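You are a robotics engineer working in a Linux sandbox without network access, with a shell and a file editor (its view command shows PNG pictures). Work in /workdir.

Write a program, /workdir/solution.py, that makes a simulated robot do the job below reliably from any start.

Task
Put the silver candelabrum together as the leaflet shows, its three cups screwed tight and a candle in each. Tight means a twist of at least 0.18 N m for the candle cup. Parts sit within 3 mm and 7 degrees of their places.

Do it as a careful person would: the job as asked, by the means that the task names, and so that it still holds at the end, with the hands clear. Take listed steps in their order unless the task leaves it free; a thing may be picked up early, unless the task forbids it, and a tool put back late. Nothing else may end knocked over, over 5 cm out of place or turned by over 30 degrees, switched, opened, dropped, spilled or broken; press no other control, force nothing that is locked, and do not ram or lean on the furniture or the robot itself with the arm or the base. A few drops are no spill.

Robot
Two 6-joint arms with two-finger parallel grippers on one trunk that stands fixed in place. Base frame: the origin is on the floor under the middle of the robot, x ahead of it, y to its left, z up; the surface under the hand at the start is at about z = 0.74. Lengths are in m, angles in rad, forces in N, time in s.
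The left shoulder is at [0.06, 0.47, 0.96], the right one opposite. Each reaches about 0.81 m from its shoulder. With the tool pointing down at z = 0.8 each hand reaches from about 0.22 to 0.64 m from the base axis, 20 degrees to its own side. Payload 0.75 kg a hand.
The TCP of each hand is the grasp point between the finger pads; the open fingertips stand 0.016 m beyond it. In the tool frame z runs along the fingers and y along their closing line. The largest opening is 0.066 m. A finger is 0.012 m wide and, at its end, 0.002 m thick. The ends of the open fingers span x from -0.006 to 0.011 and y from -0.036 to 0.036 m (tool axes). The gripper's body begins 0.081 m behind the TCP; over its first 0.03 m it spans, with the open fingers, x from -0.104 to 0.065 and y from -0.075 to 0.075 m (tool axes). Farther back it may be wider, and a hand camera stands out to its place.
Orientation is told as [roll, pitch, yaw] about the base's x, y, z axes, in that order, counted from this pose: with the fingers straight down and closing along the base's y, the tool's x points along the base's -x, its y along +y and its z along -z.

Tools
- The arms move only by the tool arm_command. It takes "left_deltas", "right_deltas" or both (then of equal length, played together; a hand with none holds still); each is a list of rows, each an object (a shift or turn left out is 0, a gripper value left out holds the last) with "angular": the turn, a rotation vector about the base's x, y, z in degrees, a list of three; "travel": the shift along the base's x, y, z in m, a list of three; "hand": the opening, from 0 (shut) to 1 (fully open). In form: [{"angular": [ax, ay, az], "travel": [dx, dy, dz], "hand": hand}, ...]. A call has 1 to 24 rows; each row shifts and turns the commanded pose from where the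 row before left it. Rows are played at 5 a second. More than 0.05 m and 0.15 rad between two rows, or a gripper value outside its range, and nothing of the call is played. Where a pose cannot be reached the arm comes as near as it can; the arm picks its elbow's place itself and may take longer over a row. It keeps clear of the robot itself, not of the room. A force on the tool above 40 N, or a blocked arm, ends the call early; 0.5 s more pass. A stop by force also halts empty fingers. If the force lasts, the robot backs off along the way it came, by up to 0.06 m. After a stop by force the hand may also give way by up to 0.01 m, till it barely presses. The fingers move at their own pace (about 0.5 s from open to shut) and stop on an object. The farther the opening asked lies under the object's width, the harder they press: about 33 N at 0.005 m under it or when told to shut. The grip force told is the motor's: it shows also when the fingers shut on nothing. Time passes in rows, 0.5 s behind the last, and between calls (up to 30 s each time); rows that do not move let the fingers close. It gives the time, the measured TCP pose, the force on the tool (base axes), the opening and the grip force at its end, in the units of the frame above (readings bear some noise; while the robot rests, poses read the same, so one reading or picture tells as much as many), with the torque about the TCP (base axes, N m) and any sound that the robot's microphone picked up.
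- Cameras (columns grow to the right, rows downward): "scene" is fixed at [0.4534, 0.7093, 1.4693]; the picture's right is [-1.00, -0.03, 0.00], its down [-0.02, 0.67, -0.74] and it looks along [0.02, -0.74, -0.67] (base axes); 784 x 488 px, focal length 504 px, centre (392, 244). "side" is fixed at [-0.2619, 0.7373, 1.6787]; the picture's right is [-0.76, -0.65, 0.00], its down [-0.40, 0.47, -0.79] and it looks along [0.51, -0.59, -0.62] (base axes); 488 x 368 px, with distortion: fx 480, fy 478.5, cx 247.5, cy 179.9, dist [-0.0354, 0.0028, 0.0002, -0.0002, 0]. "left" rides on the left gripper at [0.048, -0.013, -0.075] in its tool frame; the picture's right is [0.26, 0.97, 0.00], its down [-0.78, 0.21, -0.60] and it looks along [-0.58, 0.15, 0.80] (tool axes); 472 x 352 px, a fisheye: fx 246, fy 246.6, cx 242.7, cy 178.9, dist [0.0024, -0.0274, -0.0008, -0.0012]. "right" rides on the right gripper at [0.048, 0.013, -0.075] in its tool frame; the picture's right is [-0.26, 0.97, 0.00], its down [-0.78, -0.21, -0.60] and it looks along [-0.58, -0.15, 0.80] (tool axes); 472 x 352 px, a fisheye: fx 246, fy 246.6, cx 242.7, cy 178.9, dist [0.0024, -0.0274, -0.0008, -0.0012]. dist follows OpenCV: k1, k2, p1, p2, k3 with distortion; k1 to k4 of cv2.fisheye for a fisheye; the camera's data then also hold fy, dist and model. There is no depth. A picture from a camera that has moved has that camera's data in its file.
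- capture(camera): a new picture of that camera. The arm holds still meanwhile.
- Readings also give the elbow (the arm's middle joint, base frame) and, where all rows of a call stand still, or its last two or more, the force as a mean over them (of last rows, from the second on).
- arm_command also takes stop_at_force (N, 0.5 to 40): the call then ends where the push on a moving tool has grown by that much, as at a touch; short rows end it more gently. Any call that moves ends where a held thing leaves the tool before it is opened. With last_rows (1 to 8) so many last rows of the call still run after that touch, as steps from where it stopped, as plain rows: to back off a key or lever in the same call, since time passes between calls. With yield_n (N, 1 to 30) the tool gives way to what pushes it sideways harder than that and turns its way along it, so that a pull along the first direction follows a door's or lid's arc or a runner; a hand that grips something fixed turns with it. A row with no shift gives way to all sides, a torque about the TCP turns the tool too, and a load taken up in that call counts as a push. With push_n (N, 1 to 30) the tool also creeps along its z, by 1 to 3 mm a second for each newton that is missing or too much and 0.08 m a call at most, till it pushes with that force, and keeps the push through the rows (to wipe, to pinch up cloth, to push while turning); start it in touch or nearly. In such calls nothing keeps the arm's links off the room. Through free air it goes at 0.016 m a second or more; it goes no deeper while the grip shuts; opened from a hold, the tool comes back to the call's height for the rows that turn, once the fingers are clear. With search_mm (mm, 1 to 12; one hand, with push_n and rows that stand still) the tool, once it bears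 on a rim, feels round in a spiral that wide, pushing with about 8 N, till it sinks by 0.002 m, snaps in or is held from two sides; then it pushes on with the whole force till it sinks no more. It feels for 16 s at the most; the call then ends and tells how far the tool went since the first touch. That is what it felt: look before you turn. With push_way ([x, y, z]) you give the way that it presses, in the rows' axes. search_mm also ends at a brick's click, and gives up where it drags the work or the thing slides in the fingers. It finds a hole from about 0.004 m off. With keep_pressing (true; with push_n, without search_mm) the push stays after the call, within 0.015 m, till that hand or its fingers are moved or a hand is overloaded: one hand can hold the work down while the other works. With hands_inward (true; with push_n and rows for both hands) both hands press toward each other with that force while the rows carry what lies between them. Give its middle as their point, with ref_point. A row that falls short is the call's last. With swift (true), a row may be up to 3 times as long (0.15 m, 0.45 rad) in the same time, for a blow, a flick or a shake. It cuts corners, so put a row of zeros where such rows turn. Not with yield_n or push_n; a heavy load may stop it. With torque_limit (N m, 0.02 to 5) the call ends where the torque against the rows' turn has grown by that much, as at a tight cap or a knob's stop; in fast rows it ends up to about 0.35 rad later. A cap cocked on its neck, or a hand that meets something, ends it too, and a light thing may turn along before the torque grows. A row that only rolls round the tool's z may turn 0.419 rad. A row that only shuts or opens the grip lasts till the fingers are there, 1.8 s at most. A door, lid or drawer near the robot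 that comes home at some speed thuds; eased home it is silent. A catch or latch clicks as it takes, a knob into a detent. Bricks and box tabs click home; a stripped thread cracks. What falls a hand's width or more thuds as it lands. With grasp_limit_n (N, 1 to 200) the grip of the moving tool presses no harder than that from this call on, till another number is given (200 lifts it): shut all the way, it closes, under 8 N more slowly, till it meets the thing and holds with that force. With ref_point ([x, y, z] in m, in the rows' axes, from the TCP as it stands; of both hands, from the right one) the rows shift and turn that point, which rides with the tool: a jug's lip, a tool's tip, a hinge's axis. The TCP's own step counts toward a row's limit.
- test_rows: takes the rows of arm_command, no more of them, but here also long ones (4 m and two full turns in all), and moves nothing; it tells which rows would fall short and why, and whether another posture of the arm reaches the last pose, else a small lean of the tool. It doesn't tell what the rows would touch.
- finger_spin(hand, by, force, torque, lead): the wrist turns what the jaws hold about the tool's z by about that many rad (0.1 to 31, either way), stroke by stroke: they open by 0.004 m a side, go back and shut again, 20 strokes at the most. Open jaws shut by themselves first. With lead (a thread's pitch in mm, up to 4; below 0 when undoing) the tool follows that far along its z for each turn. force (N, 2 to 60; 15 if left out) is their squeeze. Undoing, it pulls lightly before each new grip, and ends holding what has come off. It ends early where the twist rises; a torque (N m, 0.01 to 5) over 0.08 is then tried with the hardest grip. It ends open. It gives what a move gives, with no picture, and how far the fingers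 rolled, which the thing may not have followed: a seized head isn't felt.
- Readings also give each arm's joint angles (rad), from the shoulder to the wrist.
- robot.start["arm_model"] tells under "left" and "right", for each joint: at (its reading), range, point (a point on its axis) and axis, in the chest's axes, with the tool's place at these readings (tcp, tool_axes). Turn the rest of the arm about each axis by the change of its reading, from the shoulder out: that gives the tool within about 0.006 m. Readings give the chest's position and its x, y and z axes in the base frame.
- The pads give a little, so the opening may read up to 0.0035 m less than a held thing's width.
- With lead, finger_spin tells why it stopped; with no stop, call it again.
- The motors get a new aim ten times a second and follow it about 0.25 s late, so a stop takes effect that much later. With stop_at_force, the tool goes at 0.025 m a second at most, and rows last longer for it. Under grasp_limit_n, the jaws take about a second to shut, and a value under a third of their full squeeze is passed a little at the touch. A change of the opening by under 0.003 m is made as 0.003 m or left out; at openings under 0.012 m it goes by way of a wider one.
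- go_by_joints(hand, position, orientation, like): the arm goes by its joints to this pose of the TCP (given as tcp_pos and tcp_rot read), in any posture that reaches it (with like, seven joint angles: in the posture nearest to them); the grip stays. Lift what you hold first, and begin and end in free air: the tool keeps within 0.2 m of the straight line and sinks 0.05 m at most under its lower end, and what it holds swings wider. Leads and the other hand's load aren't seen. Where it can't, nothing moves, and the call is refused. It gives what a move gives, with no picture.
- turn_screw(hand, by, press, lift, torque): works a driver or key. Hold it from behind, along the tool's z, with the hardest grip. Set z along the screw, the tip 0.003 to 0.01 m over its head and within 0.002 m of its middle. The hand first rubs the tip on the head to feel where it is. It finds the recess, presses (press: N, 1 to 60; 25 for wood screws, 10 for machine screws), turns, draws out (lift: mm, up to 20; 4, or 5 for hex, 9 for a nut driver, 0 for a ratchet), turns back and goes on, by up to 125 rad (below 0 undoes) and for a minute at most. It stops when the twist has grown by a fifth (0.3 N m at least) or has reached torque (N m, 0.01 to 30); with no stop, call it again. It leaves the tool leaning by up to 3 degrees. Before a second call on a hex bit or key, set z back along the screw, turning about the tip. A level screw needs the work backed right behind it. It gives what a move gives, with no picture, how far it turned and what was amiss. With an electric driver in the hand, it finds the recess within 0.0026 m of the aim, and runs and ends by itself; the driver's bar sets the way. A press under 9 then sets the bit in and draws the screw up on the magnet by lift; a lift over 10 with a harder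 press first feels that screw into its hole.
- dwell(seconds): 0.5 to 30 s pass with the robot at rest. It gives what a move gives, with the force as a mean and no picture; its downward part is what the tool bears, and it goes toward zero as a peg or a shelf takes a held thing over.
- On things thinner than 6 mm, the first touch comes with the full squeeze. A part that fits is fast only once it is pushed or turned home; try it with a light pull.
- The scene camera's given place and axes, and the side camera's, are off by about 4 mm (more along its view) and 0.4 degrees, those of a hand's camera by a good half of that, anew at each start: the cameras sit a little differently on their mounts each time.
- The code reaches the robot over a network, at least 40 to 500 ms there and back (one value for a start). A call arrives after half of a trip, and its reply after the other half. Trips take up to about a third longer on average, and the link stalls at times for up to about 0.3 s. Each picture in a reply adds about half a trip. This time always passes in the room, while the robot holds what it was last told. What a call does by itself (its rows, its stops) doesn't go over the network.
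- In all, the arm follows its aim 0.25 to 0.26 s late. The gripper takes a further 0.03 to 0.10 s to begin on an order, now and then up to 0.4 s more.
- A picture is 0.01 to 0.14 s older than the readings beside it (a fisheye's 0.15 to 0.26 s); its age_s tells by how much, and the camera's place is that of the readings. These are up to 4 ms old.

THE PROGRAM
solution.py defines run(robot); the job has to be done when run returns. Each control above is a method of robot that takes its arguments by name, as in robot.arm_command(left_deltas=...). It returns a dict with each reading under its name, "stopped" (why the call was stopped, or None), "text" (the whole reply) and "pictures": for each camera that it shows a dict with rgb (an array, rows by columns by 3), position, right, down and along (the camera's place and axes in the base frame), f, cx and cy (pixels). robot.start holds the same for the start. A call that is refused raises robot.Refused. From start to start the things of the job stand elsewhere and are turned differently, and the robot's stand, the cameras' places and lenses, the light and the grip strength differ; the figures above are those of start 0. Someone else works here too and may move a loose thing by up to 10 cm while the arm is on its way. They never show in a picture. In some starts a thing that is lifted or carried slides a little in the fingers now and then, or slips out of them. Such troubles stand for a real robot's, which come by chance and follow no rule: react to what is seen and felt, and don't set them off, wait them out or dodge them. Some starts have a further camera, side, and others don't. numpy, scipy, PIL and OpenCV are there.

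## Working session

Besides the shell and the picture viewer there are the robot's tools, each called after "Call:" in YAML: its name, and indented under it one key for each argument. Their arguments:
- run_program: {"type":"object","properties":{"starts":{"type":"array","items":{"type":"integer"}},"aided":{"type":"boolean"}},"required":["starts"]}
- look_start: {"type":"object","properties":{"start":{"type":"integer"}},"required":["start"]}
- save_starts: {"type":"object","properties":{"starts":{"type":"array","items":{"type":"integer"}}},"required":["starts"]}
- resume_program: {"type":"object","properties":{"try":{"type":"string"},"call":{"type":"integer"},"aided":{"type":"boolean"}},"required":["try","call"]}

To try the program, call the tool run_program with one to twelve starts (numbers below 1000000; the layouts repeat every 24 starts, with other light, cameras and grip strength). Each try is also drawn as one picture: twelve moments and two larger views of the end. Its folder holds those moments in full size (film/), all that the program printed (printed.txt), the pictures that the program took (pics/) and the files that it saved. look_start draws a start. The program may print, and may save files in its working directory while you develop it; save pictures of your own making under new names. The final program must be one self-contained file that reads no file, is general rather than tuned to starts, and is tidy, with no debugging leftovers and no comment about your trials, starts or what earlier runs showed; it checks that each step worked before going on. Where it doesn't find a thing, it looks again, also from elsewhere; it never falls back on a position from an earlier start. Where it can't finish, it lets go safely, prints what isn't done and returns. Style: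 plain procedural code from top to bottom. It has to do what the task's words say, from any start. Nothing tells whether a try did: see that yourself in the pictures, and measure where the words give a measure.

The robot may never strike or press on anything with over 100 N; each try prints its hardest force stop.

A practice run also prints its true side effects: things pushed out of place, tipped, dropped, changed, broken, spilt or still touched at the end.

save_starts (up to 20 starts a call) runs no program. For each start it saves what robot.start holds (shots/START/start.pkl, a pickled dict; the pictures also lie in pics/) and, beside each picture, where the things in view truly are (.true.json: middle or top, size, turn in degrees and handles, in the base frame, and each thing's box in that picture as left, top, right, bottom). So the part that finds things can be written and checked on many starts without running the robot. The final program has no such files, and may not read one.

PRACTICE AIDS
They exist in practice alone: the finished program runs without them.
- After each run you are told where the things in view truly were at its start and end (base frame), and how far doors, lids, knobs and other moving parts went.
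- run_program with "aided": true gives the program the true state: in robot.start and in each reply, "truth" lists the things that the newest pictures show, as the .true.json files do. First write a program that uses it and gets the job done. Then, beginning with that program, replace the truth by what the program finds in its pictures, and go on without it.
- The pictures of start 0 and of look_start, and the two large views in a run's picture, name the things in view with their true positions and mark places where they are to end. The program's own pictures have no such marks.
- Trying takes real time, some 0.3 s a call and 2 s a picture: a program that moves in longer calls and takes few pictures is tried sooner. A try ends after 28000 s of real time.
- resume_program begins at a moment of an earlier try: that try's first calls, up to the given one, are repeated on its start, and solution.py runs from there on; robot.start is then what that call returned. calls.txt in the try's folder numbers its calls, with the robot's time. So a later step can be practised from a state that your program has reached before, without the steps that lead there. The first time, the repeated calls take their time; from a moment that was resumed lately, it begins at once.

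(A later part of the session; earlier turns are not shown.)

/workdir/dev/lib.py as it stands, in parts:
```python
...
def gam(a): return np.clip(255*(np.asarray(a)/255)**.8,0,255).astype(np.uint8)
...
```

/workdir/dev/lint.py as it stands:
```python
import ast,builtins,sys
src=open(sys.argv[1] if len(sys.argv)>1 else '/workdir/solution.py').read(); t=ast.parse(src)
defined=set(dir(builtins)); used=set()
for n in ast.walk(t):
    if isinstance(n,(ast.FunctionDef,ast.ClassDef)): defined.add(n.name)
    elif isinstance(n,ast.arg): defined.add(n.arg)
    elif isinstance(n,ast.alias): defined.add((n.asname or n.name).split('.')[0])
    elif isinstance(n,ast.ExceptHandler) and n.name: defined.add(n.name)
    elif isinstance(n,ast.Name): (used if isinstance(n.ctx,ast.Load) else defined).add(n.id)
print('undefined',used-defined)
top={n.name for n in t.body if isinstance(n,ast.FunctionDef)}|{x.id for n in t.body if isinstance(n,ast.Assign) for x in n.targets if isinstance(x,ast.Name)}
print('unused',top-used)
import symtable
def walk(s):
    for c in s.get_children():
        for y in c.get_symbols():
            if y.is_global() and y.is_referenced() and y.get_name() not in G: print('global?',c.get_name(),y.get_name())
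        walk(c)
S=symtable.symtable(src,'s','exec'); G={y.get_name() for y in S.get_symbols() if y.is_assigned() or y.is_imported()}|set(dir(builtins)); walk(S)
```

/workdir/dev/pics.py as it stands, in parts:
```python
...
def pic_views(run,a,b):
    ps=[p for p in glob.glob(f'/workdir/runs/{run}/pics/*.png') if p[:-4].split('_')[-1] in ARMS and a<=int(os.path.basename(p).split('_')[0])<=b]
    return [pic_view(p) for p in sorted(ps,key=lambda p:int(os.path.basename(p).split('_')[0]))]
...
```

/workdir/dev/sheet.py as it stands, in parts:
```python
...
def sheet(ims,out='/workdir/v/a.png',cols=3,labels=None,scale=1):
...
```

```bash
cd /workdir; cat dev/src/a_head.py dev/src/c_move.py dev/src/k_main.py; sed -n 1,140p dev/src/i_plan.py
```

```text
"""Put the silver candelabrum together with two soft arms, three cameras and no depth."""
import functools
import itertools
from collections import Counter

import cv2
import numpy as np
from scipy import ndimage
from scipy.optimize import least_squares
from scipy.spatial.transform import Rotation

ARMS = ("left", "right")
TABLE = 0.74
UP = np.array([0.0, 0.0, 1.0])
state = {}


def unit(v):
    return v / (np.linalg.norm(v, axis=-1, keepdims=True) + 1e-12)


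def turn(vector):
    return Rotation.from_rotvec(vector).as_matrix()


def turn_between(before, after):
    return Rotation.from_matrix(after @ before.T).as_rotvec()


def rot_y(a):
    c, s = np.cos(a), np.sin(a)
    return np.array([[c, 0, s], [0, 1, 0], [-s, 0, c]])


def rot_z(a):
    c, s = np.cos(a), np.sin(a)
    return np.array([[c, -s, 0], [s, c, 0], [0, 0, 1]])


def spot(xy, z):
    return np.array([xy[0], xy[1], z])


def gap(a, b):
    return float(np.hypot(a[0] - b[0], a[1] - b[1]))


def other(arm):
    return "left" if arm == "right" else "right"


# ---------------------------------------------------------------- moving

# How far each joint's aim must lead it before it moves, and by how much that may differ as it is learnt.
STICTION = np.array([0.0028, 0.016, 0.007, 0.0022, 0.004, 0.0033])
STICTION_PLAY = np.array([0.005, 0.012, 0.011, 0.006, 0.007, 0.006])
OPEN = 0.066


def read_pose(arm):
    reply = state["reply"]
    return np.array(reply[arm + "_tcp_pos"]), Rotation.from_euler("xyz", reply[arm + "_tcp_rot"]).as_matrix() @ DOWN


def read_joints(arm):
    """The mean of the joint readings and of what the pose reading implies."""
    sign = np.array([-1, 1, 1, -1, 1, -1]) if arm == "left" else 1
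    read = np.delete(state["reply"][arm + "_joint angles"], 2) * sign
    implied = inverse(arm, *read_pose(arm))
    return read if implied is None or np.abs(implied - read).max() > 0.012 else (read + implied) / 2


def tool(arm):
    return true_pose(arm, read_joints(arm))


def opening(arm):
    return state["reply"][arm + "_grip_width"]


def droop(arm, q):
    """How far each joint comes to rest beyond its aim under the arm's weight."""
    elbow, wrist, axes = links(arm, q)
    out = np.array([np.cos(q[0]), np.sin(q[0]), 0.0])
    mass = wrist + 0.11 * axes[:, 2]
    load = 9.81 * np.array([0, (mass - SHOULDER[arm]) @ out, (mass - elbow) @ out, 0, 0, 0])
    return load * np.array([0, 0.0046, 0.0012, 0, 0, 0])


def rows_along(arm, aims):
    poses = [state["aim"][arm]] + [forward(arm, q) for q in aims]
    return [{"travel": (b[0] - a[0]).tolist(), "angular": np.degrees(turn_between(a[1], b[1])).tolist()}
            for a, b in zip(poses, poses[1:])]


def command(arm, rows, **options):
    """Play rows and keep track of the commanded pose. Returns False at a torque limit; any other stop is an error."""
    for first in range(0, len(rows), 24):
        batch = rows[first:first + 24]
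        reply = state["reply"] = state["robot"].arm_command(**{arm + "_deltas": batch}, **options)
        if reply["stopped"] or any("out of reach" in key for key in reply):
            note(arm, len(batch), options, reply["stopped"], [reply[k] for k in reply if "out of reach" in k])  # dev
            state["aim"][arm] = read_pose(arm)
            if "torque_limit" in options and "torque" in (reply["stopped"] or ""):
                return False
            raise RuntimeError(reply["stopped"] or "a pose was out of reach")
        p, axes = state["aim"][arm]
        for row in batch:
            p = p + np.array(row.get("travel", (0, 0, 0)))
            axes = turn(np.radians(row.get("angular", (0, 0, 0)))) @ axes
        state["aim"][arm] = p, axes
    return True


def follow(arm, path, width=None, rest=0, learn=True):
    """Go through these joint readings, aiming ahead of each joint by the pull it needs to move that way."""
    ahead, back = state["pull"][arm]
    way, travelled, aims = np.zeros(6), np.zeros(6), []
    for q, step in zip(path, np.diff([read_joints(arm)] + list(path), axis=0)):
        fresh = (np.abs(step) > 1e-4) & (np.sign(step) != way)
        way = np.where(fresh, np.sign(step), way)
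        travelled = np.where(fresh, 0, travelled) + step
        aims.append(q - droop(arm, q) + (ahead + back) / 2 + way * (ahead - back) / 2)
    rows = []
    for row in rows_along(arm, aims):
        parts = int(max(np.linalg.norm(row["travel"]) / 0.0495, np.linalg.norm(row["angular"]) / 8.5)) + 1
        rows += [{key: [v / parts for v in row[key]] for key in row} for _ in range(parts)]
    rows += [{} for _ in range(rest)]
    if width is not None:
        rows[0]["hand"] = min(width / OPEN, 1.0)
    command(arm, rows)
    if learn:
        short = 0.6 * np.clip(path[-1] - read_joints(arm), -0.012, 0.012)
        for pull, sign in ((ahead, 1), (back, -1)):
            pull += short * (sign * travelled > 0.0015)
            pull[:] = np.clip(pull, sign * STICTION - STICTION_PLAY, sign * STICTION + STICTION_PLAY)


def eased(count):
    """Fractions of a move that start and end gently."""
    speed = np.minimum(np.minimum(np.arange(count) + 0.6, count - np.arange(count) - 0.4), 2.0)
    return np.cumsum(speed) / speed.sum()


def joint_line(arm, start, goal, pace=0.036):
    count = 1
    while True:
        path = [start + (goal - start) * f for f in eased(count)]
        poses = [forward(arm, q) for q in [start] + path]
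        excess = max(max(np.linalg.norm(b[0] - a[0]) / pace, np.linalg.norm(turn_between(a[1], b[1])) / (3.3 * pace))
                     for a, b in zip(poses, poses[1:]))
        if excess <= 1:
            return path
        count = max(count + 1, int(count * excess * 0.8))


def straight_line(arm, start, goal, pace=0.02):
    """Joint readings along a straight line between two true poses; None if the arm can't follow it."""
    shift, spin = goal[0] - start[0], turn_between(start[1], goal[1])
    count = int(max(np.linalg.norm(shift) / pace, np.linalg.norm(spin) / 0.08)) + 2
    path = [joints_for(arm, start[0] + f * shift, turn(f * spin) @ start[1], 0.04) for f in eased(count)]
    if any(q is None for q in path) or np.abs(np.diff(path, axis=0)).max() > 0.5:
        return None
    return path


def glide(arm, p, axes, pace=0.02, **options):
    path = straight_line(arm, tool(arm), (p, axes), pace)
    if path is not None:
        follow(arm, path, **options)
    return path is not None


def carried(arm, point, q=None):
    """Where a point given in the tool's axes is."""
    p, axes = true_pose(arm, read_joints(arm) if q is None else q)
    return p + axes @ point


def trimmed(arm, q, point, target):
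    """Bring a point of the tool over a target, mostly with the wrist, whose joints stick the least."""
    weight = np.array([0.12, 0.0, 0.04, 1.0, 1.0, 0.0])
    here = carried(arm, point, q)
    slope = np.array([carried(arm, point, q + 1e-4 * step) - here for step in np.diag(weight)]).T[:2] / 1e-4
    step = slope.T @ np.linalg.solve(slope @ slope.T + 1e-4 * np.eye(2), (target - here)[:2])
    return q + weight * np.clip(step, -0.05, 0.05)


def plumb(arm, point, target):
    """Joint readings that put a point of the tool on a target nearly straight above or below it."""
    p, axes = tool(arm)
    q = joints_for(arm, p + UP * (target - p - axes @ point)[2], axes, 0.06)
    return read_joints(arm) if q is None else trimmed(arm, q, point, target)


def ease_to(arm, point, target, pace=0.004, **options):
    follow(arm, joint_line(arm, read_joints(arm), plumb(arm, point, target), pace), **options)


def line_up(arm, point, target, tolerance=0.0004):
    for _ in range(4):
        if gap(carried(arm, point), target) < tolerance:
            break
        follow(arm, [trimmed(arm, read_joints(arm), point, target)])


def sinks(arm, point, place, least, aim):
    """Aim a point of the tool some way below a place. Returns whether it got at least so far below it."""
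    ease_to(arm, point, place - UP * aim, 0.002, learn=False)
    note("   feel", least, mm(carried(arm, point) - place))  # dev
    return carried(arm, point)[2] < place[2] - least


def come_down(arm, point, target, axes, tolerance):
    """Bring a point of the tool down onto a target, ever more slowly."""
    for above, pace in ((0.025, 0.015), (0.01, 0.005)):
        if carried(arm, point)[2] > target[2] + above + 0.004:
            glide(arm, target + UP * above - axes @ point, axes, pace)
    for attempt in range(5):
        ease_to(arm, point, target)
        if attempt > 1 or abs(carried(arm, point)[2] - target[2]) < 0.0015:
            line_up(arm, point, target, tolerance)
            if abs(carried(arm, point)[2] - target[2]) < 0.0025:
                break
    note("   down", mm(carried(arm, point) - target))  # dev


def roll(arm, angle, pace=0.41, **options):
    count = int(abs(angle) / pace) + 1
    row = {"angular": np.degrees(state["aim"][arm][1][:, 2] * angle / count).tolist()}
    return command(arm, [row] * count, **options)


def set_fingers(arm, width, force=None):
    options = {} if force is None else {"grasp_limit_n": force}
    command(arm, [{"hand": min(width / OPEN, 1.0)}, {}], **options)
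    return opening(arm)


def take_over(arm):
    """Give the arm an absolute aim, since the commanded pose can't be read."""
    q = read_joints(arm)
    p, axes = forward(arm, q - droop(arm, q))
    angles = Rotation.from_matrix(axes @ DOWN).as_euler("xyz")
    state["reply"] = state["robot"].go_by_joints(hand=arm, position=p.tolist(), orientation=angles.tolist(),
                                                 like=state["reply"][arm + "_joint angles"])
    state["aim"][arm] = p, axes


# ---------------------------------------------------------------- the job

def places_left():
    return [(kind, index) for kind in ORDER for index in sockets(kind) if (kind, index) not in state["done"]]


def take_stock(views, foot, least):
    """Take over where the foot and the mounted branch now are, and find the loose parts. Returns the missing kinds."""
    site = spot(foot["p"], TABLE)
    state["foot"] = dict(foot, p=site)
    if "heading" in state:
        set_sockets(site, state["heading"])
    if ("branch", 0) in state["done"] + [state["unsure"]]:
        set_sockets(site, find_heading(best_views(views, site + UP * SEAT["branch"], 6))[0])
    wanted = Counter(kind for kind, _ in places_left())
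    built = [state["foot"]] + [seated(*place) for place in state["done"] + [state["unsure"]] if place]
    state["loose"] = find_parts([blanked(view, built) for view in views], wanted, least)
    for part, pan in itertools.product(state["loose"], state["corrected"]):
        if part["kind"] == "pan" and overlap(part, pan):
            part.update(pan)
    note("found", [(p["kind"], mm(p["p"])[:2].tolist(), round(float(p["axes"][2, 2]), 2), round(p["share"], 2)) for p in state["loose"] + [foot]])  # dev
    return list((wanted - Counter(part["kind"] for part in state["loose"])).elements())


def unsure_part_mounted(views):
    """Whether the part that was last put on its socket shows there, while the table doesn't plainly hold one too many."""
    kind, index = state["unsure"]
    on_table = sum(p["kind"] == kind and p["share"] > 0.78 * PLAIN[kind] for p in state["loose"])
    return on_table < sum(k == kind for k, _ in places_left()) and on_seat(best_views(views, seated(kind, index)["p"], 6), kind, index)


def look_around():
    """Survey the table and find the foot and the loose parts; what is missing is looked for again from elsewhere.

    A part that was last put on its socket counts as mounted if it shows there, or if it is nowhere on the table.
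    """
    views, missing = [], None
    tallest = max((seated(*place)["p"][2] + height(place[0]) for place in state["done"] + [state["unsure"]]
                   if place and place[0] != "branch"), default=0.0)
    for offset, least in (((0, 0, 0, 0, 0, 0), 0.7), ((-0.02, 0.04, 0.01, 15, 0, 0), 0.66), ((-0.01, 0.07, 0.02, -15, 0, 0), 0.62)):
        for arm in ARMS:
            views += survey(arm, np.array(offset) + [0, 0, max(tallest - 0.925, 0.0), 0, 0, 0])
        if not state["mat"]:
            for arm in ARMS:
                learn_mat(arm, [view for view in views if view["arm"] == arm])
            calibrate(views)
        for foot in find_parts(views, {"foot": 1}, least):
            missing = take_stock(views, foot, least)
            if state["unsure"] and unsure_part_mounted(views):
                count_as_mounted()
                missing = take_stock(views, foot, least)
        if missing == []:
            break
    if missing is None:
        raise RuntimeError("the foot isn't to be seen")
    if state["unsure"] and state["unsure"][0] in missing:
        count_as_mounted()
    if "room" not in state:
        map_room(views, state["loose"] + [state["foot"]])


def set_up_foot():
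    """Slide the foot to a building site; it is too heavy to lift at arm's length."""
    choose_site()
    note("site", mm(state["sockets"][0]), np.degrees(state["heading"]), state["busy"])  # dev
    for _ in range(14):
        if gap(state["foot"]["p"], state["sockets"][0]) < 0.025:
            set_sockets(state["foot"]["p"], state["heading"])
            return
        move = next_slide(state["foot"])
        if move is None:
            break
        move_part(*move)
    raise RuntimeError("the foot's way to the building site can't be cleared")


def clear_site():
    """Move the parts that are needed later out from under where the branch will be."""
    for _ in range(10):
        near = [p for p in state["loose"] if p["kind"] in ORDER[4:] and gap(p["p"], state["sockets"][0]) < SWEEP]
        move = next(filter(None, (next_relay(part, 0) for part in near)), None)
        if move is None:
            break
        move_part(*move)


def lay_out(kind):
    """Move the parts of a kind that can't go straight to their sockets to where they can. Returns the pairing."""
    for _ in range(8):
        pairs = assignment(kind)
        moves = (next_relay(part, index) or kind == "branch" and next_slide(part)
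                 for part, index, plan in pairs if plan["total"] == np.inf)
        move = next(filter(None, moves), None)
        if move is None:
            return pairs
        move_part(*move)
    return assignment(kind)


def assemble():
    """Mount what is left, in the leaflet's order."""
    for index in sockets("cup"):
        if ("cup", index) in state["done"] and index not in state["tight"]:
            retighten(index)
    square_up()
    if ("branch", 0) not in state["done"]:
        clear_site()
    for kind in dict.fromkeys(kind for kind, _ in places_left()):
        lay_out(kind)
    for kind, _ in places_left():
        pairs = lay_out(kind)
        if not pairs or pairs[0][2]["total"] == np.inf:
            raise RuntimeError("a " + kind + " is missing or out of reach")
        mount(*pairs[0])
        square_up()


def free_hand(arm):
    """Put back what a hand holds, or else loosen its fingers."""
    pick, state["holding"] = state["holding"], None
    if pick and opening(arm) > 0.005:
        pick["width"], lowest = opening(arm), carried(arm, pick["held"]["p"])[2]
        rise_to(arm, tool(arm)[0][2] + max(TABLE + ROD_TOP + 0.04 - lowest, 0.03))
        set_down(pick, *pick["source"])
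    else:
        set_fingers(arm, max(opening(arm), min(state["open"], opening(arm) + 0.02)), 200)


def make_safe():
    """After a mishap: put back what is held, free the fingers and park."""
    for arm in ARMS:
        take_over(arm)
    for arm in sorted(ARMS, key=lambda a: not state["holding"] or state["holding"]["arm"] != a):
        if np.abs(read_joints(arm) - parking(arm)).max() > 0.1:
            free_hand(arm)
            rise_to(arm, tool(arm)[0][2] + 0.06)
            rise_to(arm, 1.0)
            follow(arm, joint_line(arm, read_joints(arm), parking(arm)), OPEN)


def run(robot):
    state.clear()
    state.update(robot=robot, reply=robot.start, aim={}, mat={}, error={arm: np.zeros(17) for arm in ARMS},
                 pull={arm: np.array([STICTION, -STICTION]) for arm in ARMS}, holding=None, open=OPEN,
                 done=[], unsure=None, tight=set(), doubted=[], tried=[], corrected=[])
    for _ in range(16):
        try:
            make_safe()
            look_around()
            if not state["done"]:
                set_up_foot()
            assemble()
            for arm in ARMS:
                park(arm)
            return
        except Exception as mishap:
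            print("Starting over:", mishap)
            note("MISHAP", traceback.format_exc())  # dev
    try:
        make_safe()
    except Exception as mishap:
        print("The hands aren't parked:", mishap)
    print("Not mounted:", [kind for kind, _ in places_left()], "- cups not tight:", 3 - len(state["tight"]))

# ---------------------------------------------------------------- planning

ORDER = ("collar", "stem", "knop", "branch", "riser", "pan", "cup", "nozzle", "candle")
TRIPLE = ORDER[5:]
# Heights over the foot's underside: where a part ends on the middle socket, and where it begins to slide on.
SEAT = {"collar": 0.026, "stem": 0.042, "knop": 0.090, "branch": 0.117, "riser": 0.126, "pan": 0.152, "cup": 0.154,
        "nozzle": 0.174, "candle": 0.168}
ROD_TOP = 0.1635
MOUTH = dict.fromkeys(ORDER, ROD_TOP) | {"branch": 0.1725, "nozzle": 0.190, "candle": 0.196}
OUTER_DROP = 0.022
# Where a part is gripped: the height on its axis, the place for it on the pads (x and z), and its width there.
GRIP = {"foot": (0.07, 0.003, 0.002, 0.006), "collar": (0.011, 0.003, 0.008, 0.036), "stem": (0.019, 0.003, 0.006, 0.038),
        "knop": (0.0105, 0.003, 0.008, 0.032), "branch": (0.0, 0.003, 0.008, 0.025), "riser": (0.014, 0.003, 0.008, 0.024),
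        "pan": (0.0095, 0.003, 0.008, 0.053), "cup": (0.022, 0.0005, 0.007, 0.034), "nozzle": (0.0195, 0.003, 0.008, 0.040),
        "candle": (0.045, 0.003, 0.004, 0.020)}
# How much higher a far part is gripped with the fingertips, and at the very end of the arm's reach.
HIGHER = {"cup": (0.008, 0.015), "candle": (0.014, 0.02), "riser": (0.005, 0.011)}
# Parts that are turned over by letting them go on edge, at this tilt in degrees.
TIPPED = {"pan": 80, "nozzle": 84}
# Parts that right themselves when they are stood up short by this tilt.
RIGHTED = {"cup": 10, "stem": 15}
HOVER = 0.035
LANE = 0.073
SWEEP = 0.15
HEADINGS = np.radians(np.arange(0, 360, 15))


def sockets(kind):
    return (0, 1, 2) if kind in TRIPLE else (0,)


def socket_places(site, heading):
    """Where each socket's heights are counted from."""
    along = SPAN * rot_z(heading)[:, 0]
    return [spot(site, TABLE), spot(site, TABLE - OUTER_DROP) + along, spot(site, TABLE - OUTER_DROP) - along]


def set_sockets(site, heading):
    state.update(heading=heading, sockets=socket_places(site, heading))


def seated(kind, index):
    axes = rot_z(state["heading"]) if kind == "branch" else np.eye(3)
    return {"kind": kind, "p": state["sockets"][index] + UP * SEAT[kind], "axes": axes}


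def world_now(*without):
    parts = [part for part in state["loose"] + [state["foot"]] if not any(part is w for w in without)]
    return all_posts(parts + [seated(*place) for place in state["done"]])


def world_then(kind, index, part):
    """The obstacles at the time when a part is due on a socket."""
    stage = ORDER.index(kind)
    built = [seated(k, i) for k in ORDER[:stage + 1] for i in sockets(k) if (k, i) != (kind, index)]
    loose_parts = [p for p in state["loose"] if p is not part and ORDER.index(p["kind"]) >= stage]
    return all_posts(built + loose_parts + [dict(state["foot"], p=state["sockets"][0])])


def settled(kind, xy, axes):
    """A part that was let go in some attitude, at the nearest tilt at which it can rest."""
    x, y, z = axes[:, 2]
    tilt = np.radians(min(RESTS[kind], key=lambda rest: abs(np.radians(rest) - np.arccos(np.clip(z, -1, 1)))))
    p, axes = resting(kind, xy, np.arctan2(y, x) * (tilt > 0), tilt)
    return {"kind": kind, "p": p, "axes": axes}


def grips(part):
    """The ways to grip a part: a class, the tool's attitude in the part's axes, the pad point, the width and a cost."""
    kind = part["kind"]
    _, x, z, width = GRIP[kind]
    pad, options = np.array([x, 0, z]), []
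    if kind == "branch":
        for azimuth, swing, roll in itertools.product((90, -90), (0, 20, -20, 35, -35), (90, -90)):
            turned = attitude(*np.radians([azimuth + swing, 90, roll]))
            options.append((("faces", azimuth, swing, roll), turned, np.array([x, 0, 0.0205]), 0.018, abs(swing) / 40))
        for azimuth, lean in itertools.product((0, 20, -20, 160, 180, -160), (0, 15, -15, 30)):
            options.append((("flanks", azimuth, lean), attitude(*np.radians([azimuth, lean])), pad, width, abs(lean) / 30))
    elif upright(part):
        for lean, azimuth in itertools.product((0, 20, 35, 45), HEADINGS):
            options.append((("full", lean), attitude(azimuth, np.radians(lean)), pad, width, 0.0))
        high, highest = HIGHER.get(kind, (0.0, 0.003))
        outward = [bearing(arm, part["p"]) + aside for arm in ARMS for aside in (0, -0.08, 0.08)]
        for name, leans, azimuths, higher, cost in (("tips", range(35, 61, 5), np.radians(np.arange(-90, 91, 10)), high, 2.5),
                                                    ("rim", np.arange(45, 58, 1.5), outward, highest, 8.0)):
            for lean, azimuth in itertools.product(leans, azimuths):
                turned = part["axes"].T @ attitude(azimuth, np.radians(lean))
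                options.append(((name, lean), turned, np.array([x, 0, 0.0115]) - higher * turned[2], width, cost))
    else:
        for lean, azimuth in itertools.product(range(-175, 181, 5), (0, np.pi)):
            options.append((("lying", lean), attitude(azimuth, np.radians(lean)), pad, width, 0.0))
    return options


def strain(q):
    """How awkward a posture is: near a limit, or so stretched that the joints stick."""
    margin = np.minimum(q - JOINT_LOW, JOINT_HIGH - q)
    return float(np.exp(-margin / [0.2, 0.1, 0.3, 0.2, 0.15, 0.3]) @ [1, 2.1, 3, 0.5, 1.8, 0.3])


def judge(arm, p, axes, width, obstacles, rise, limit=np.inf):
    """The cost of coming straight down to a pose; infinite if the arm can't, the hand has no room or it passes a limit."""
    joints = [joints_for(arm, p + UP * h, axes) for h in (0, rise)]
    if joints[0] is None or joints[1] is None or np.abs(joints[0] - joints[1]).max() > 0.7:
        return np.inf
    cost = max(map(strain, joints))
    if cost >= limit:
        return np.inf
    room = clearance(arm, np.linspace(*joints, 3), width, obstacles)
    return cost + 2.5 * np.exp(-room / 0.007) + (0.004 / room) ** 2 if room > 0.001 else np.inf


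def grasp(part, arm, grip):
    """The tool's pose for a grip on a part, with the fingertips kept off the table, and how the part then sits in it."""
    _, turned, pad, width, _ = grip
    axes, opened = part["axes"] @ turned, min(width + (0.024 if width < 0.01 else 0.015), OPEN)
    p = part["p"] + GRIP[part["kind"]][0] * part["axes"][:, 2] - axes @ pad
    lowest = p[2] + min(((FINGER_TIP + [0, opened / 2, 0]) * [1, side, 1] @ axes[2]).min() for side in (1, -1))
    p = p + axes[:, 2] * min(lowest - TABLE - 0.0014, 0) / max(-axes[2, 2], 0.5)
    return {"arm": arm, "grip": grip, "p": p, "axes": axes, "open": opened,
            "rise": max(0.04, posts(part)[:, 4].max() + 0.018 - lowest),
            "held": {"kind": part["kind"], "p": (part["p"] - p) @ axes, "axes": turned.T}}


def ways_up(part):
    """Poses that look the same for a fallen part: spun about its axis, and end for end if it is symmetric."""
    if upright(part) or part["kind"] == "branch":
        return [part]
    spins = HEADINGS[:12] if part["axes"][2, 2] < -0.98 else (0, 0.35, -0.35)
    ways = [dict(part, axes=part["axes"] @ rot_z(spin)) for spin in spins]
    if part["kind"] in ("collar", "knop", "riser"):
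        ways += [dict(way, p=way["p"] + height(way["kind"]) * way["axes"][:, 2], axes=way["axes"] * [-1, 1, -1]) for way in ways]
    return ways


def has_way(pick, obstacles):
    """Whether the hand can get to a grasp at all."""
    arm = pick["arm"]
    q = joints_for(arm, pick["p"] + UP * pick["rise"], pick["axes"])
```

```bash
cd /workdir; cat dev/lib.py dev/pics.py dev/e30.py dev/ex.sh dev/final.sh; ls runs/038_start138/pics | sed -n '560,860p' | grep png | tr '\n' ' '
```

```text
import sys,pickle,json,glob
sys.path.insert(0,'/workdir/dev')
for f in ('a_head','b_kin','c_move','d_see','e_shape','f_survey','g_find','h_room','i_plan','j_act','k_main'): exec(open(f'/workdir/dev/src/{f}.py').read())
import vis
from sheet import sheet
np.set_printoptions(precision=4, suppress=True, linewidth=200)
CAL=pickle.load(open('/workdir/dev/cal.pkl','rb'))
def truecam(l,s):
    c=vis.camera(l['pic']); h=l['cam']
    if h in ARMS:
        state['reply']=l['r']; q=read_joints(h); c['o'],c['R']=true_camera(h,q,CAL[s,h]); c['q']=q
    return c
def ortho(c,o,u,v,nu,nv,res):
    a,b=np.meshgrid((np.arange(nu)-nu/2+.5)*res,(nv/2-.5-np.arange(nv))*res)
    P=o+a[...,None]*u+b[...,None]*v
    return np.clip(vis.sample(c['img'],vis.project(c,P)),0,255).astype(np.uint8)
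def grid(im,res,step=0.01):
    im=im.copy(); nv,nu=im.shape[:2]; k=step/res
    for i in range(-40,41):
        for j in range(-40,41):
            x,y=int(round(nu/2+i*k)),int(round(nv/2+j*k))
            if 0<=x<nu and 0<=y<nv: cv2.circle(im,(x,y),2 if i%5==0 and j%5==0 else 1,(255,0,255) if i and j else (0,255,255),-1)
    return im
def note(*a): print(*a)
def mm(v): return np.round(np.asarray(v) * 1000, 1)
def view_of(l):
    state['reply']=l['r']; return make_view(l['cam'],l['pic'])
def use_cal(s): state['error']={h:CAL[s,h].copy() for h in ARMS}
def overlay(view,kind,pose,flanks=True,size=220,half=None):
    pts,_,_=visible_edges(view,kind,*pose,flanks)
    if not len(pts): return np.zeros((size,size,3),np.uint8)
    uv=project(view,pose[0]+pts@pose[1].T); c=(uv.max(0)+uv.min(0))/2; h=half or max((uv.max(0)-uv.min(0)).max()*0.65,12); k=size/(2*h)
    M=np.array([[k,0,size/2-k*c[0]],[0,k,size/2-k*c[1]]]); im=cv2.warpAffine(np.clip(255*(view['rgb']/255)**.8,0,255).astype(np.uint8),M,(size,size),flags=cv2.INTER_CUBIC)
    for u in uv@M[:,:2].T+M[:,2]: cv2.circle(im,(int(u[0]*4),int(u[1]*4)),4,(255,0,255),-1,cv2.LINE_AA,2)
    return im
def load_survey(run,cal=None):
    L=pickle.load(open(f'/workdir/runs/{run}/log.pkl','rb')); state['mat']={}
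    state['error']=cal or {h:np.zeros(17) for h in ARMS}
    V=[view_of(l) for l in L if l['cam'] in ARMS][:32]
    for h in ARMS: learn_mat(h,[v for v in V if v['arm']==h])
    T={}
    for l in L[:33]:
        for t in l['truth'] or []: T.setdefault((t['name'],tuple(t['centre'])),t)
    return V,list(T.values())
def kind_of(t): return [k for k in list(SECTION)+['branch'] if k in t['name'].split()[-1]][0] if t['name'].split()[-1] in list(SECTION)+['branch'] else None
CAL2=pickle.load(open('/workdir/dev/cal2.pkl','rb'))
def cal_survey(s): return load_survey(f'012_start{s}',{h:CAL2[s,h].copy() for h in ARMS})
def top(a): return np.ascontiguousarray(a[::-1,::-1])
def load_log(run):
    L=pickle.load(open(f'/workdir/runs/{run}/log.pkl','rb')); state.update(L.get('state',{})); return L
def log_view(L,i,rec=None):
    v=L['views'][i]; view=dict(v,rgb=cv2.imdecode(v['png'],1))
    view['origin'],view['axes']=true_camera(v['arm'],v['q']); view['clear']=clear_of_fingers(view,v['width'])
    if rec: view['origin'],view['axes']=rec[1],rec[2]; view['clear']=np.unpackbits(rec[3]).reshape(352,472).astype(np.float32)
    return view
def gam(a): return np.clip(255*(np.asarray(a)/255)**.8,0,255).astype(np.uint8)
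def fit_views(L,f): return [log_view(L,r[0],r) for r in f['views']]
def show_fits(L,a,b,size=300):
    ims=[];names=[]
    for f in L['fits']:
        if a<=f['call']<=b:
            for v in fit_views(L,f): ims.append(overlay(v,f['kind'],f['pose'],size=size)); names.append('%d %s %s %.2f'%(f['call'],f['who'][0][:8],f['kind'],f['share']))
    return ims,names
def show_views(L,a,b,cols=3,scale=1):
    ids=[i for i,v in enumerate(L['views']) if a<=v['call']<=b]
    sheet([gam(log_view(L,i)['rgb']) for i in ids],labels=[L['views'][i]['call'] for i in ids],cols=cols,scale=scale)
def keep(*a): pass
def checkpoint(): pass
exec(open('/workdir/dev/lib.py').read())
import os
def pic_view(path,width=OPEN):
    arm=path.split('_')[-1][:-4]; j=json.load(open(path[:-4]+'.json'))
    R=np.array([j['right'],j['down'],j['along']]).T; u,_,vt=np.linalg.svd(R); R=u@vt
    axes=R@MOUNT[arm][1].T; p=np.array(j['position'])-axes@MOUNT[arm][0]
    q=inverse(arm,p,axes)
    view=dict(arm=arm,q=q,rgb=cv2.imread(path)[...,::-1].copy(),lens=(j['f'],j['fy'],j['cx'],j['cy'],*j['dist'][:4]),n=int(os.path.basename(path).split('_')[0]))
    view['origin'],view['axes']=true_camera(arm,q); view['clear']=clear_of_fingers(view,width); view['id']=view['n']
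    return view
def pic_views(run,a,b):
    ps=[p for p in glob.glob(f'/workdir/runs/{run}/pics/*.png') if p[:-4].split('_')[-1] in ARMS and a<=int(os.path.basename(p).split('_')[0])<=b]
    return [pic_view(p) for p in sorted(ps,key=lambda p:int(os.path.basename(p).split('_')[0]))]
def first_survey(run):
    f=f'/workdir/dev/cache_{run}.pkl'
    if os.path.exists(f): state.update(pickle.load(open(f,'rb'))); return pic_views(run,1,400)[:32]
    state.update(mat={},error={h:np.zeros(17) for h in ARMS})
    V=pic_views(run,1,400)[:32]
    for h in ARMS: learn_mat(h,[v for v in V if v['arm']==h])
    print('cal',calibrate(V))
    pickle.dump({k:state[k] for k in ('mat','error')},open(f,'wb')); return V
def brief(parts):
    for p in parts: print('  ',p['kind'],mm(p['p']),'tilt %.0f'%np.degrees(np.arccos(np.clip(p['axes'][2,2],-1,1))),'share %.2f merit %.2f'%(p.get('share',0),p.get('merit',0)))
def fresh(robot):
    state.clear()
    state.update(robot=robot, reply=robot.start, aim={}, mat={}, error={arm: np.zeros(17) for arm in ARMS},
                 pull={arm: np.array([STICTION, -STICTION]) for arm in ARMS}, holding=None, open=OPEN,
                 done=[], unsure=None, tight=set(), doubted=[], tried=[], corrected=[])
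def tilts(): note("TILTS", [(p["kind"], mm(middle(p))[:2].tolist(), round(float(p["axes"][2, 2]), 2), round(p.get("share", 0), 2)) for p in state["loose"] if not upright(p)])
def stand_all():
    for _ in range(6):
        try:
            make_safe(); look_around(); tilts()
            fallen = [p for p in state["loose"] if not upright(p) and p["kind"] != "branch"]
            if not fallen: return
            for _ in range(14):
                fallen = [p for p in state["loose"] if not upright(p) and p["kind"] != "branch"]
                move = next(filter(None, (next_relay(p, 0) for p in fallen)), None)
                if move is None: break
                move_part(*move)
            tilts()
        except Exception: note("MISHAP", traceback.format_exc())
def main(robot):
    fresh(robot)
    if robot.start["t"] > 500:
        state.update(done=[(k, 0) for k in ORDER[:5]] + [("pan", i) for i in range(3)], busy="right")
        set_sockets(np.array([0.361, -0.066, TABLE]), np.radians(-39))
        real_map = map_room
        globals()["map_room"] = lambda views, parts: real_map(views, parts + [seated(*p) for p in state["done"]])
        stand_all()
        return
    make_safe(); look_around(); choose_site()
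    set_sockets(state["foot"]["p"], state["heading"])
    for kind in ("collar", "stem", "knop", "riser", "nozzle", "candle", "cup"):
        for part in [p for p in state["loose"] if p["kind"] == kind]:
            plans = [relay_at(part, 0, [k for k in pickups(part, world_now(part)) if k["grip"][0][1] >= 35], np.radians(s * RESTS[kind][1]), NO_POSTS) for s in (1, -1)]
            plan = min(plans, key=lambda p: p["total"])
            if plan["total"] < np.inf:
                try: move_part(part, plan)
                except Exception: note("MISHAP", traceback.format_exc()); make_safe(); look_around()
                break
    tilts()
    for arm in ARMS: park(arm)
    checkpoint()
    stand_all()
cd /workdir; cat dev/src/[a-z]_*.py dev/src/dev_log.py "$@" > solution.py; python3 -m py_compile solution.py
#!/bin/bash
cd /workdir; cat dev/src/[a-z]_*.py | grep -v '# dev$' > solution.py; python3 -m py_compile solution.py; python3 dev/lint.py solution.py; wc -l solution.py
1522_left.png 1524_left.png 1526_left.png 1528_left.png 1530_left.png 1532_left.png 1534_left.png 1536_left.png 1538_left.png 153_left.png 1541_right.png 1543_right.png 1545_right.png 1547_right.png 1549_right.png 1551_right.png 1553_right.png 1556_right.png 1558_right.png 155_left.png 1560_right.png 1562_right.png 1564_right.png 1566_right.png 1568_right.png 1570_right.png 1572_right.png 1575_left.png 1577_left.png 1579_left.png 1581_left.png 1583_left.png 1586_left.png 1588_left.png 1591_left.png 1593_left.png 1595_left.png 1597_left.png 1599_left.png 1601_left.png 1603_left.png 1605_left.png 1607_left.png 1610_right.png 1612_right.png 1614_right.png 1616_right.png 1618_right.png 161_right.png 1620_right.png 1622_right.png 1625_right.png 1627_right.png 1629_right.png 1631_right.png 1633_right.png 1635_right.png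 1637_right.png 1639_right.png 1641_right.png 1644_left.png 1646_left.png 1648_left.png 1650_left.png 1652_left.png 1654_left.png 1656_left.png 1659_left.png 1661_left.png 1663_left.png 1665_left.png 1668_left.png 1670_left.png 1672_left.png 1674_left.png 1676_left.png 1679_right.png 1681_right.png 1683_right.png 1685_right.png 1687_right.png 1689_right.png 1691_right.png 1694_right.png 1696_right.png 1698_right.png 1700_right.png 1702_right.png 1704_right.png 1706_right.png 1708_right.png 1710_right.png 1715_left.png 1717_left.png 1719_left.png 171_right.png 1721_left.png 1723_left.png 1725_left.png 1727_left.png 1730_left.png 1732_left.png 1734_left.png 1736_left.png 1738_left.png 1740_left.png 1742_left.png 1744_left.png 1746_left.png 1749_right.png 1751_right.png 1753_right.png 1756_right.png 1758_right.png 1760_right.png 1762_right.png 1765_right.png 1767_right.png 1769_right.png 1771_right.png 1773_right.png 1775_right.png 1777_right.png 1779_right.png 1781_right.png 1784_left.png 1786_left.png 1788_left.png 1790_left.png 1792_left.png 1794_left.png 1796_left.png 1799_left.png 1801_left.png 1803_left.png 1805_left.png 1807_left.png 1809_left.png 1811_left.png 1813_left.png 1815_left.png 1818_right.png 1820_right.png 1822_right.png 1824_right.png 1826_right.png 1828_right.png 1830_right.png 1833_right.png 1835_right.png 1837_right.png 
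```

```bash
cd /workdir; ls runs/038_start138/pics | grep png | sort -n | awk -F_ '$1>=280 && $1<=470' | tr '\n' ' '; cat > /tmp/a.py <<'E'
exec(open('/workdir/dev/pics.py').read())
V=pic_views('038_start138',285,325)+pic_views('038_start138',405,425)
sheet([gam(v['rgb']) for v in V],labels=[v['n'] for v in V],cols=3,scale=1)
E
python3 /tmp/a.py; sed -n 140,411p dev/src/i_plan.py
```

```text
288_left.png 292_left.png 300_left.png 302_left.png 304_left.png 312_left.png 315_left.png 317_left.png 322_left.png 335_left.png 337_left.png 339_left.png 341_left.png 343_left.png 345_left.png 347_left.png 350_left.png 353_left.png 355_left.png 357_left.png 359_left.png 361_left.png 363_left.png 365_left.png 367_left.png 370_right.png 372_right.png 375_right.png 377_right.png 379_right.png 381_right.png 383_right.png 386_right.png 388_right.png 390_right.png 392_right.png 395_right.png 397_right.png 399_right.png 401_right.png 403_right.png 408_left.png 415_left.png 417_left.png 419_left.png 453_left.png 455_left.png 457_left.png 459_left.png 461_left.png 463_left.png 466_left.png 469_left.png     q = joints_for(arm, pick["p"] + UP * pick["rise"], pick["axes"])
    return (clearance(arm, [raised(arm, q, rise) for rise in (0.03, 0.06, 0.1, 0.15)], pick["open"], obstacles) > 0.012
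            or route(arm, parking(arm), q, pick["open"], obstacles) is not None)


def pickups(part, obstacles, choices=grips):
    """The cheapest grasp of each class for each arm; one that was already tried on the part at this place costs more."""
    best, tried = {}, [key for place, key in state["tried"] if gap(place, part["p"]) < 0.01]
    for way, lying in enumerate(ways_up(part)):
        for arm, grip in itertools.product(ARMS, choices(lying)):
            if (lying["axes"] @ grip[1])[2, 2] > -0.5 or gap(part["p"], SHOULDER[arm]) > 0.82:
                continue
            pick, key = dict(grasp(lying, arm, grip), way=way), (arm, grip[0])
            limit, own = best[key]["cost"] if key in best else np.inf, grip[4] + 2 * tried.count(key)
            pick["cost"] = own + judge(arm, pick["p"], pick["axes"], pick["open"], obstacles, pick["rise"], limit - own)
            if pick["cost"] < limit:
                best[key] = pick
    return sorted((pick for pick in best.values() if has_way(pick, obstacles)), key=lambda pick: pick["cost"])


def holding(held, p, axes):
    """The tool's pose that brings a held part to a pose."""
    tool_axes = axes @ held["axes"].T
    return p - tool_axes @ held["p"], tool_axes


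def placement(pick, p, axes, obstacles, rise, extra=lambda heading, pose: 0.0):
    """The cheapest heading at which to bring a held part down to a pose. Returns the cost and the part's axes."""
    best = np.inf, axes
    for heading in HEADINGS:
        turned = rot_z(heading) @ axes
        pose = holding(pick["held"], p, turned)
        cost = judge(pick["arm"], *pose, pick["open"], obstacles, rise, best[0])
        if cost < best[0] and from_posts(pose[0] + UP * rise + in_tool(pick["held"]) @ pose[1].T, obstacles).min() > 0.004:
            best = min(best, (cost + extra(heading, pose), turned), key=lambda option: option[0])
    return best


def heading_cost(site, heading):
    """How hard the outer sockets are to reach with the fingers straight down, should the branch turn a little."""
    cost = 0.0
    for slip in (-0.35, 0, 0.35):
        for place in socket_places(site, heading + slip)[1:]:
            cost += min(np.exp((gap(place, SHOULDER[arm]) - 0.55) / 0.02) + 0.3 * (arm != state["busy"]) for arm in ARMS)
    return float(cost)


def mounting(pick, index, obstacles):
    """The cost of putting a held part on a socket, and the part's axes as it goes on."""
    kind, arm, base = pick["held"]["kind"], pick["arm"], state["sockets"][index]
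    lean = np.degrees(np.arccos(np.clip(-pick["held"]["axes"][2, 2], -1, 1)))
    if kind == "cup" and lean > 8:
        return np.inf, np.eye(3)

    def extra(heading, pose):
        if kind == "branch":
            return heading_cost(base, heading)
        if kind == "cup":
            return 0.3 * abs(joints_for(arm, *pose)[5] + 2.2)
        return 0.02 * abs(lean - 35) if kind in ORDER[:2] else 0.012 * lean

    low = max(SEAT[kind], MOUTH[kind] - 0.02)
    return placement(pick, base + UP * low, np.eye(3), obstacles, MOUTH[kind] + HOVER - low, extra)


def direct(part, index, known):
    """The cheapest way for one arm to take a part straight to a socket; `known` keeps the mountings worked out so far."""
    obstacles = world_then(part["kind"], index, part)
    best = {"total": np.inf}
    for pick in pickups(part, obstacles):
        if pick["cost"] < best["total"]:
            key = index, pick["arm"], pick["grip"][0]
            if key not in known:
                cost, goal = mounting(pick, index, obstacles)
                known[key] = cost, goal @ pick["held"]["axes"].T
            cost, tool_axes = known[key]
            best = min(best, dict(pick, total=pick["cost"] + cost, goal=tool_axes @ pick["held"]["axes"]), key=lambda p: p["total"])
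    return best


def assignment(kind):
    """Pair the loose parts of a kind with its empty sockets. Gives (part, socket, plan) in the order of the sockets."""
    parts, known = [p for p in state["loose"] if p["kind"] == kind], {}
    empty = [i for i in sockets(kind) if (kind, i) not in state["done"]][:len(parts)]
    plans = [{i: direct(part, i, known) for i in empty} for part in parts]

    def cost(k, i):
        return min(plans[k][i]["total"], 20 + gap(parts[k]["p"], state["sockets"][i]))

    order = min(itertools.permutations(range(len(parts)), len(empty)), key=lambda o: sum(map(cost, o, empty)))
    return [(parts[k], i, plans[k][i]) for k, i in zip(order, empty)]


def free_spots(kind, arm, goal_arm, obstacles):
    """Open places on the mat that one arm can reach, those first that suit the other arm too."""
    spots = plane((0.46, 0.0), (0.22, 0.56), 0.01, TABLE).reshape(-1, 3).astype(float)
    size = 0.03 if kind == "branch" else radius(kind)
    apart = np.hypot(*(spots[:, None, :2] - obstacles[:, :2]).T).T - obstacles[:, 2] - 0.02 * (obstacles[:, 4] > 0.8)
    room = np.minimum(apart.min(1), floor_room(spots)) - size
    own, next_one = (np.linalg.norm((spots - SHOULDER[a])[:, :2], axis=1) for a in (arm, goal_arm))
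    cost = 3 * np.exp(-room / 0.025) + np.exp((own - 0.66) / 0.03) + ((next_one - 0.44) / 0.14) ** 2 + 99 * (room < 0.008)
    cost[np.linalg.norm((spots - state["sockets"][0])[:, :2], axis=1) < SWEEP + 0.015] = 99
    found = []
    while len(found) < 10 and cost.min() < 20:
        found.append((cost.min(), spots[cost.argmin()]))
        cost[np.linalg.norm(spots - found[-1][1], axis=1) < 0.035] = 99
    return found


def rest_costs(kind, p, axes, obstacles):
    """For each heading: how cramped a part would be at rest there, and how hard to stand up if it lies."""
    costs = {}
    for heading in HEADINGS:
        part = {"kind": kind, "p": p, "axes": rot_z(heading) @ axes}
        points = in_tool(part)
        room = min(from_posts(points, obstacles).min(), floor_room(points).min())
        costs[heading] = np.exp(-room / 0.015) if room > 0.004 else np.inf
        if room > 0.004 and not upright(part) and kind not in ("branch", "pan"):
            picks = [grasp(part, arm, grip) for arm in ARMS for grip in grips(part) if abs(grip[0][1]) == 45]
            costs[heading] += 2 * min([6] + [judge(k["arm"], k["p"], k["axes"], k["open"], obstacles, k["rise"], 6) for k in picks])
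    return costs


def relay_at(part, index, picks, tilt, keep_clear):
    """The best way to put a part down elsewhere with its axis at a tilt."""
    kind, known = part["kind"], {}
    now = world_now(part)
    later = np.r_[now, world_then(kind, index, part), keep_clear]
    goal_arm = min(ARMS, key=lambda arm: gap(SHOULDER[arm], state["sockets"][index]))
    best, rest = {"total": np.inf}, resting(kind, (0, 0), 0.0, tilt)[1]
    picks = [pick for pick in picks if rest[2] @ pick["held"]["axes"][2] < -0.3]
    for arm in {pick["arm"] for pick in picks}:
        goals = ARMS if (kind in ORDER[:5] or tilt) and arm != goal_arm else (goal_arm,)
        for spot_cost, place in sorted((s for goal in goals for s in free_spots(kind, arm, goal, later)), key=lambda s: s[0]):
            if spot_cost > best["total"] or gap(place, part["p"]) < 0.03 and upright(part):
                continue
            p, axes = resting(kind, place, 0.0, tilt)
            p[2] += 0.008 * (kind in TIPPED and tilt != 0)
            extra = rest_costs(kind, p, axes, now)
            options = [(pick["cost"] + cost, pick, turned) for pick in [k for k in picks if k["arm"] == arm][:26]
                       for cost, turned in [placement(pick, p, axes, now, pick["rise"], lambda heading, _: extra[heading])]]
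            cost, pick, turned = min(options, key=lambda option: option[0])
            if spot_cost + cost < best["total"]:
                before = dict(part)
                part.update(p=p, axes=turned)
                onward = 12 + 20 * gap(place, SHOULDER[goal_arm])
                onward = min(onward, direct(part, index, known)["total"]) if upright(part) or kind == "branch" else 0.0
                part.update(before)
                best = min(best, dict(pick, total=spot_cost + cost + onward, rest=(p, turned)), key=lambda b: b["total"])
    return best


def relay(part, index, keep_clear=NO_POSTS):
    """A grasp and a resting pose that bring a part nearer to going on its socket; None if there is none.

    A fallen part that can't be stood up at once is laid on its side first.
    """
    kind, picks = part["kind"], pickups(part, world_now(part))
    side = TIPPED.get(kind, RESTS[kind][1])
    for tilt in (90,) if kind == "branch" else (0,) if upright(part) else (RIGHTED.get(kind, 0), side, -side):
        plan = relay_at(part, index, picks, np.radians(tilt), keep_clear)
        if plan["total"] < np.inf:
            return plan
    return None


def blockers(part):
    """The loose parts in the way of a part's best grasp, nearest first, and the room that this grasp needs."""
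    others = [p for p in state["loose"] if p is not part]
    for pick in pickups(part, world_now(part, *others))[:1]:
        q = joints_for(pick["arm"], pick["p"], pick["axes"])
        lane = [[*(pick["p"] - back * pick["axes"][:, 2])[:2], 0.06, TABLE, 0.8] for back in (0, 0.06, 0.12, 0.18)]
        near = [p for p in others if clearance(pick["arm"], [q], pick["open"], posts(p)) < min(
            0.006, clearance(pick["arm"], [q], pick["open"], NO_POSTS))]
        return sorted(near, key=lambda p: gap(p["p"], part["p"])), np.array(lane)
    return [], NO_POSTS


def next_relay(part, index, keep_clear=NO_POSTS, depth=3):
    """The part to move next so that a part gets nearer to its socket, and the plan for that; None if there is none."""
    plan = relay(part, index, keep_clear)
    if plan is not None:
        return part, plan
    in_the_way, lane = blockers(part) if depth else ([], NO_POSTS)
    for neighbour in in_the_way:
        move = next_relay(neighbour, 0, np.r_[keep_clear, lane], depth - 1)
        if move is not None:
            return move
    return None


def from_lane(points, start, ends):
    """How far each point is from the line between a start and each end, seen from above."""
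    ways, offsets = (ends - start)[:, None, :2], (points - start)[None, :, :2]
    along = np.clip((ways * offsets).sum(2) / ((ways ** 2).sum(2) + 1e-9), 0, 1)
    return np.linalg.norm(offsets - along[..., None] * ways, axis=2)


def choose_site():
    """Where to build: well within one arm's reach, near the other's, with room around and few parts in the foot's way."""
    foot, parts = spot(state["foot"]["p"], TABLE), state["loose"]
    state["busy"] = min(ARMS, key=lambda arm: sum(gap(p["p"], SHOULDER[arm]) for p in parts if p["kind"] in TRIPLE))
    sites = np.r_[plane((0.4, 0.0), (0.12, 0.3), 0.01, TABLE).reshape(-1, 3), [foot]]
    near, far = (np.linalg.norm((sites - SHOULDER[arm])[:, :2], axis=1) for arm in (state["busy"], other(state["busy"])))
    cost = ((near - 0.47) / 0.035) ** 2 + np.exp((far - 0.63) / 0.03) + np.exp((0.33 - sites[:, 0]) / 0.02)
    cost += 3 * np.exp((0.075 - np.min([floor_room(foot + f * (sites - foot)) for f in np.linspace(0.2, 1, 9)], 0)) / 0.01)
    for pieces in map(posts, parts):
        cost += 0.6 * ((from_lane(pieces[:, :3], foot, sites) - pieces[:, 2]).min(1) < LANE)
        cost += 0.4 * np.exp((pieces[-1, 2] - np.linalg.norm(sites[:, :2] - pieces[-1, :2], axis=1)) / 0.08)
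    cost[-1] -= 1.0
    site = sites[cost.argmin()]
    set_sockets(site, min(HEADINGS, key=lambda heading: heading_cost(site, heading)))


def sliding_grips(part):
    """The ways to grip a part for sliding it, in the form of grips: the foot by its rod, the branch by a tube."""
    if part["kind"] == "foot":
        _, x, z, width = GRIP["foot"]
        return [(("rod", lean, k), attitude(azimuth, np.radians(lean)), np.array([x, 0, z]), width, 0.0)
                for lean in (45, 55) for k, azimuth in enumerate(HEADINGS)]
    options = []
    for side, k, way, lean in itertools.product((1, -1), range(3, 12), (1, -1), (30, 45)):
        before, point, after = np.insert(TUBE[k - 1:k + 2], 1, 0, axis=1) * [side, 1, 1]
        x, y, _ = way * part["axes"] @ (after - before)
        turned = part["axes"].T @ attitude(np.arctan2(y, x), np.radians(lean))
        options.append((("tube", side, lean), turned, np.array([0.003, 0, 0.006]) - point @ turned, 0.011, 0.1 * k))
    return options


def slide_ends(part):
    """The poses to slide a part to, with their costs: the foot to the site, the branch to where its hub can be gripped."""
    if part["kind"] == "foot":
        return [(state["sockets"][0], rot_z(swing), abs(swing) / 2) for swing in (0, -0.5, 0.5)]
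    inward = min((spot(SHOULDER[arm] - part["p"], 0) for arm in ARMS), key=np.linalg.norm)
    ends = []
    for distance, aside, swing in itertools.product((0.04, 0.07, 0.1, 0.14), (0, -0.6, 0.6), (0, -0.35, 0.35, -0.7, 0.7)):
        end = dict(part, p=part["p"] + distance * rot_z(aside) @ unit(inward), axes=rot_z(swing) @ part["axes"])
        if floor_room(in_tool(end)).min() > 0.003:
            ends += [(end["p"], end["axes"], pick["cost"] + 5 * distance + abs(swing)) for pick in pickups(end, NO_POSTS)[:1]]
    return sorted(ends, key=lambda end: end[2])


def plan_slide(part):
    """The best way to slide a part over the mat, with the parts in its way and the room that it needs."""
    others, best = [p for p in state["loose"] if p is not part], {"total": np.inf}
    standing = posts(state["foot"])[2:] if part is state["foot"] else world_now(*state["loose"])
    for pick, (p, axes, cost) in itertools.product(pickups(part, standing, sliding_grips), slide_ends(part)):
        arm, end = pick["arm"], holding(pick["held"], p, axes)
        path = straight_line(arm, (pick["p"], pick["axes"]), end, 0.02) if pick["cost"] + cost < best["total"] else None
        if path is None:
            continue
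        swept = all_posts(as_held(arm, pick["held"], q) for q in path)
        cost += pick["cost"] + max(map(strain, path)) + judge(arm, *end, pick["open"], NO_POSTS, pick["rise"])
        cost += 20 * (part["kind"] == "branch" and (floor_room(swept) - swept[:, 2])[len(swept) // 4:].min() < 0)
        if cost < best["total"] and clearance(arm, path, pick["open"], NO_POSTS) > 0.005:
            lane = swept * [1, 1, 1, 0, 0] + [0, 0, 0.011, TABLE - 0.1, TABLE + 0.1]
            in_the_way = [p for p in others if from_posts(in_tool(p), lane).min() < 0
                          or clearance(arm, path, pick["open"], posts(p)) < 0.008]
            hand = [[*carried(arm, -back * UP, q)[:2], LANE, TABLE, TABLE + 0.03] for q in path for back in (0, 0.07, 0.14)]
            plan = dict(pick, total=cost + 1.5 * len(in_the_way), end=end, in_the_way=in_the_way, lane=np.r_[lane, hand])
            best = min(best, plan, key=lambda option: option["total"])
    return best


def next_slide(part):
    """The slide of a part or, before that, the move of a part in its way; None if neither can be done."""
    plan = plan_slide(part)
    if plan["total"] == np.inf:
        return None
    if not plan["in_the_way"]:
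        return part, plan
    return next(filter(None, (next_relay(neighbour, 0, plan["lane"]) for neighbour in plan["in_the_way"])), None)Traceback (most recent call last):
  File "/tmp/a.py", line 2, in <module>
    V=pic_views('038_start138',285,325)+pic_views('038_start138',405,425)
      ~~~~~~~~~^^^^^^^^^^^^^^^^^^^^^^^^
  File "<string>", line 13, in pic_views
  File "<string>", line 9, in pic_view
  File "<string>", line 61, in true_camera
KeyError: 'error'
```

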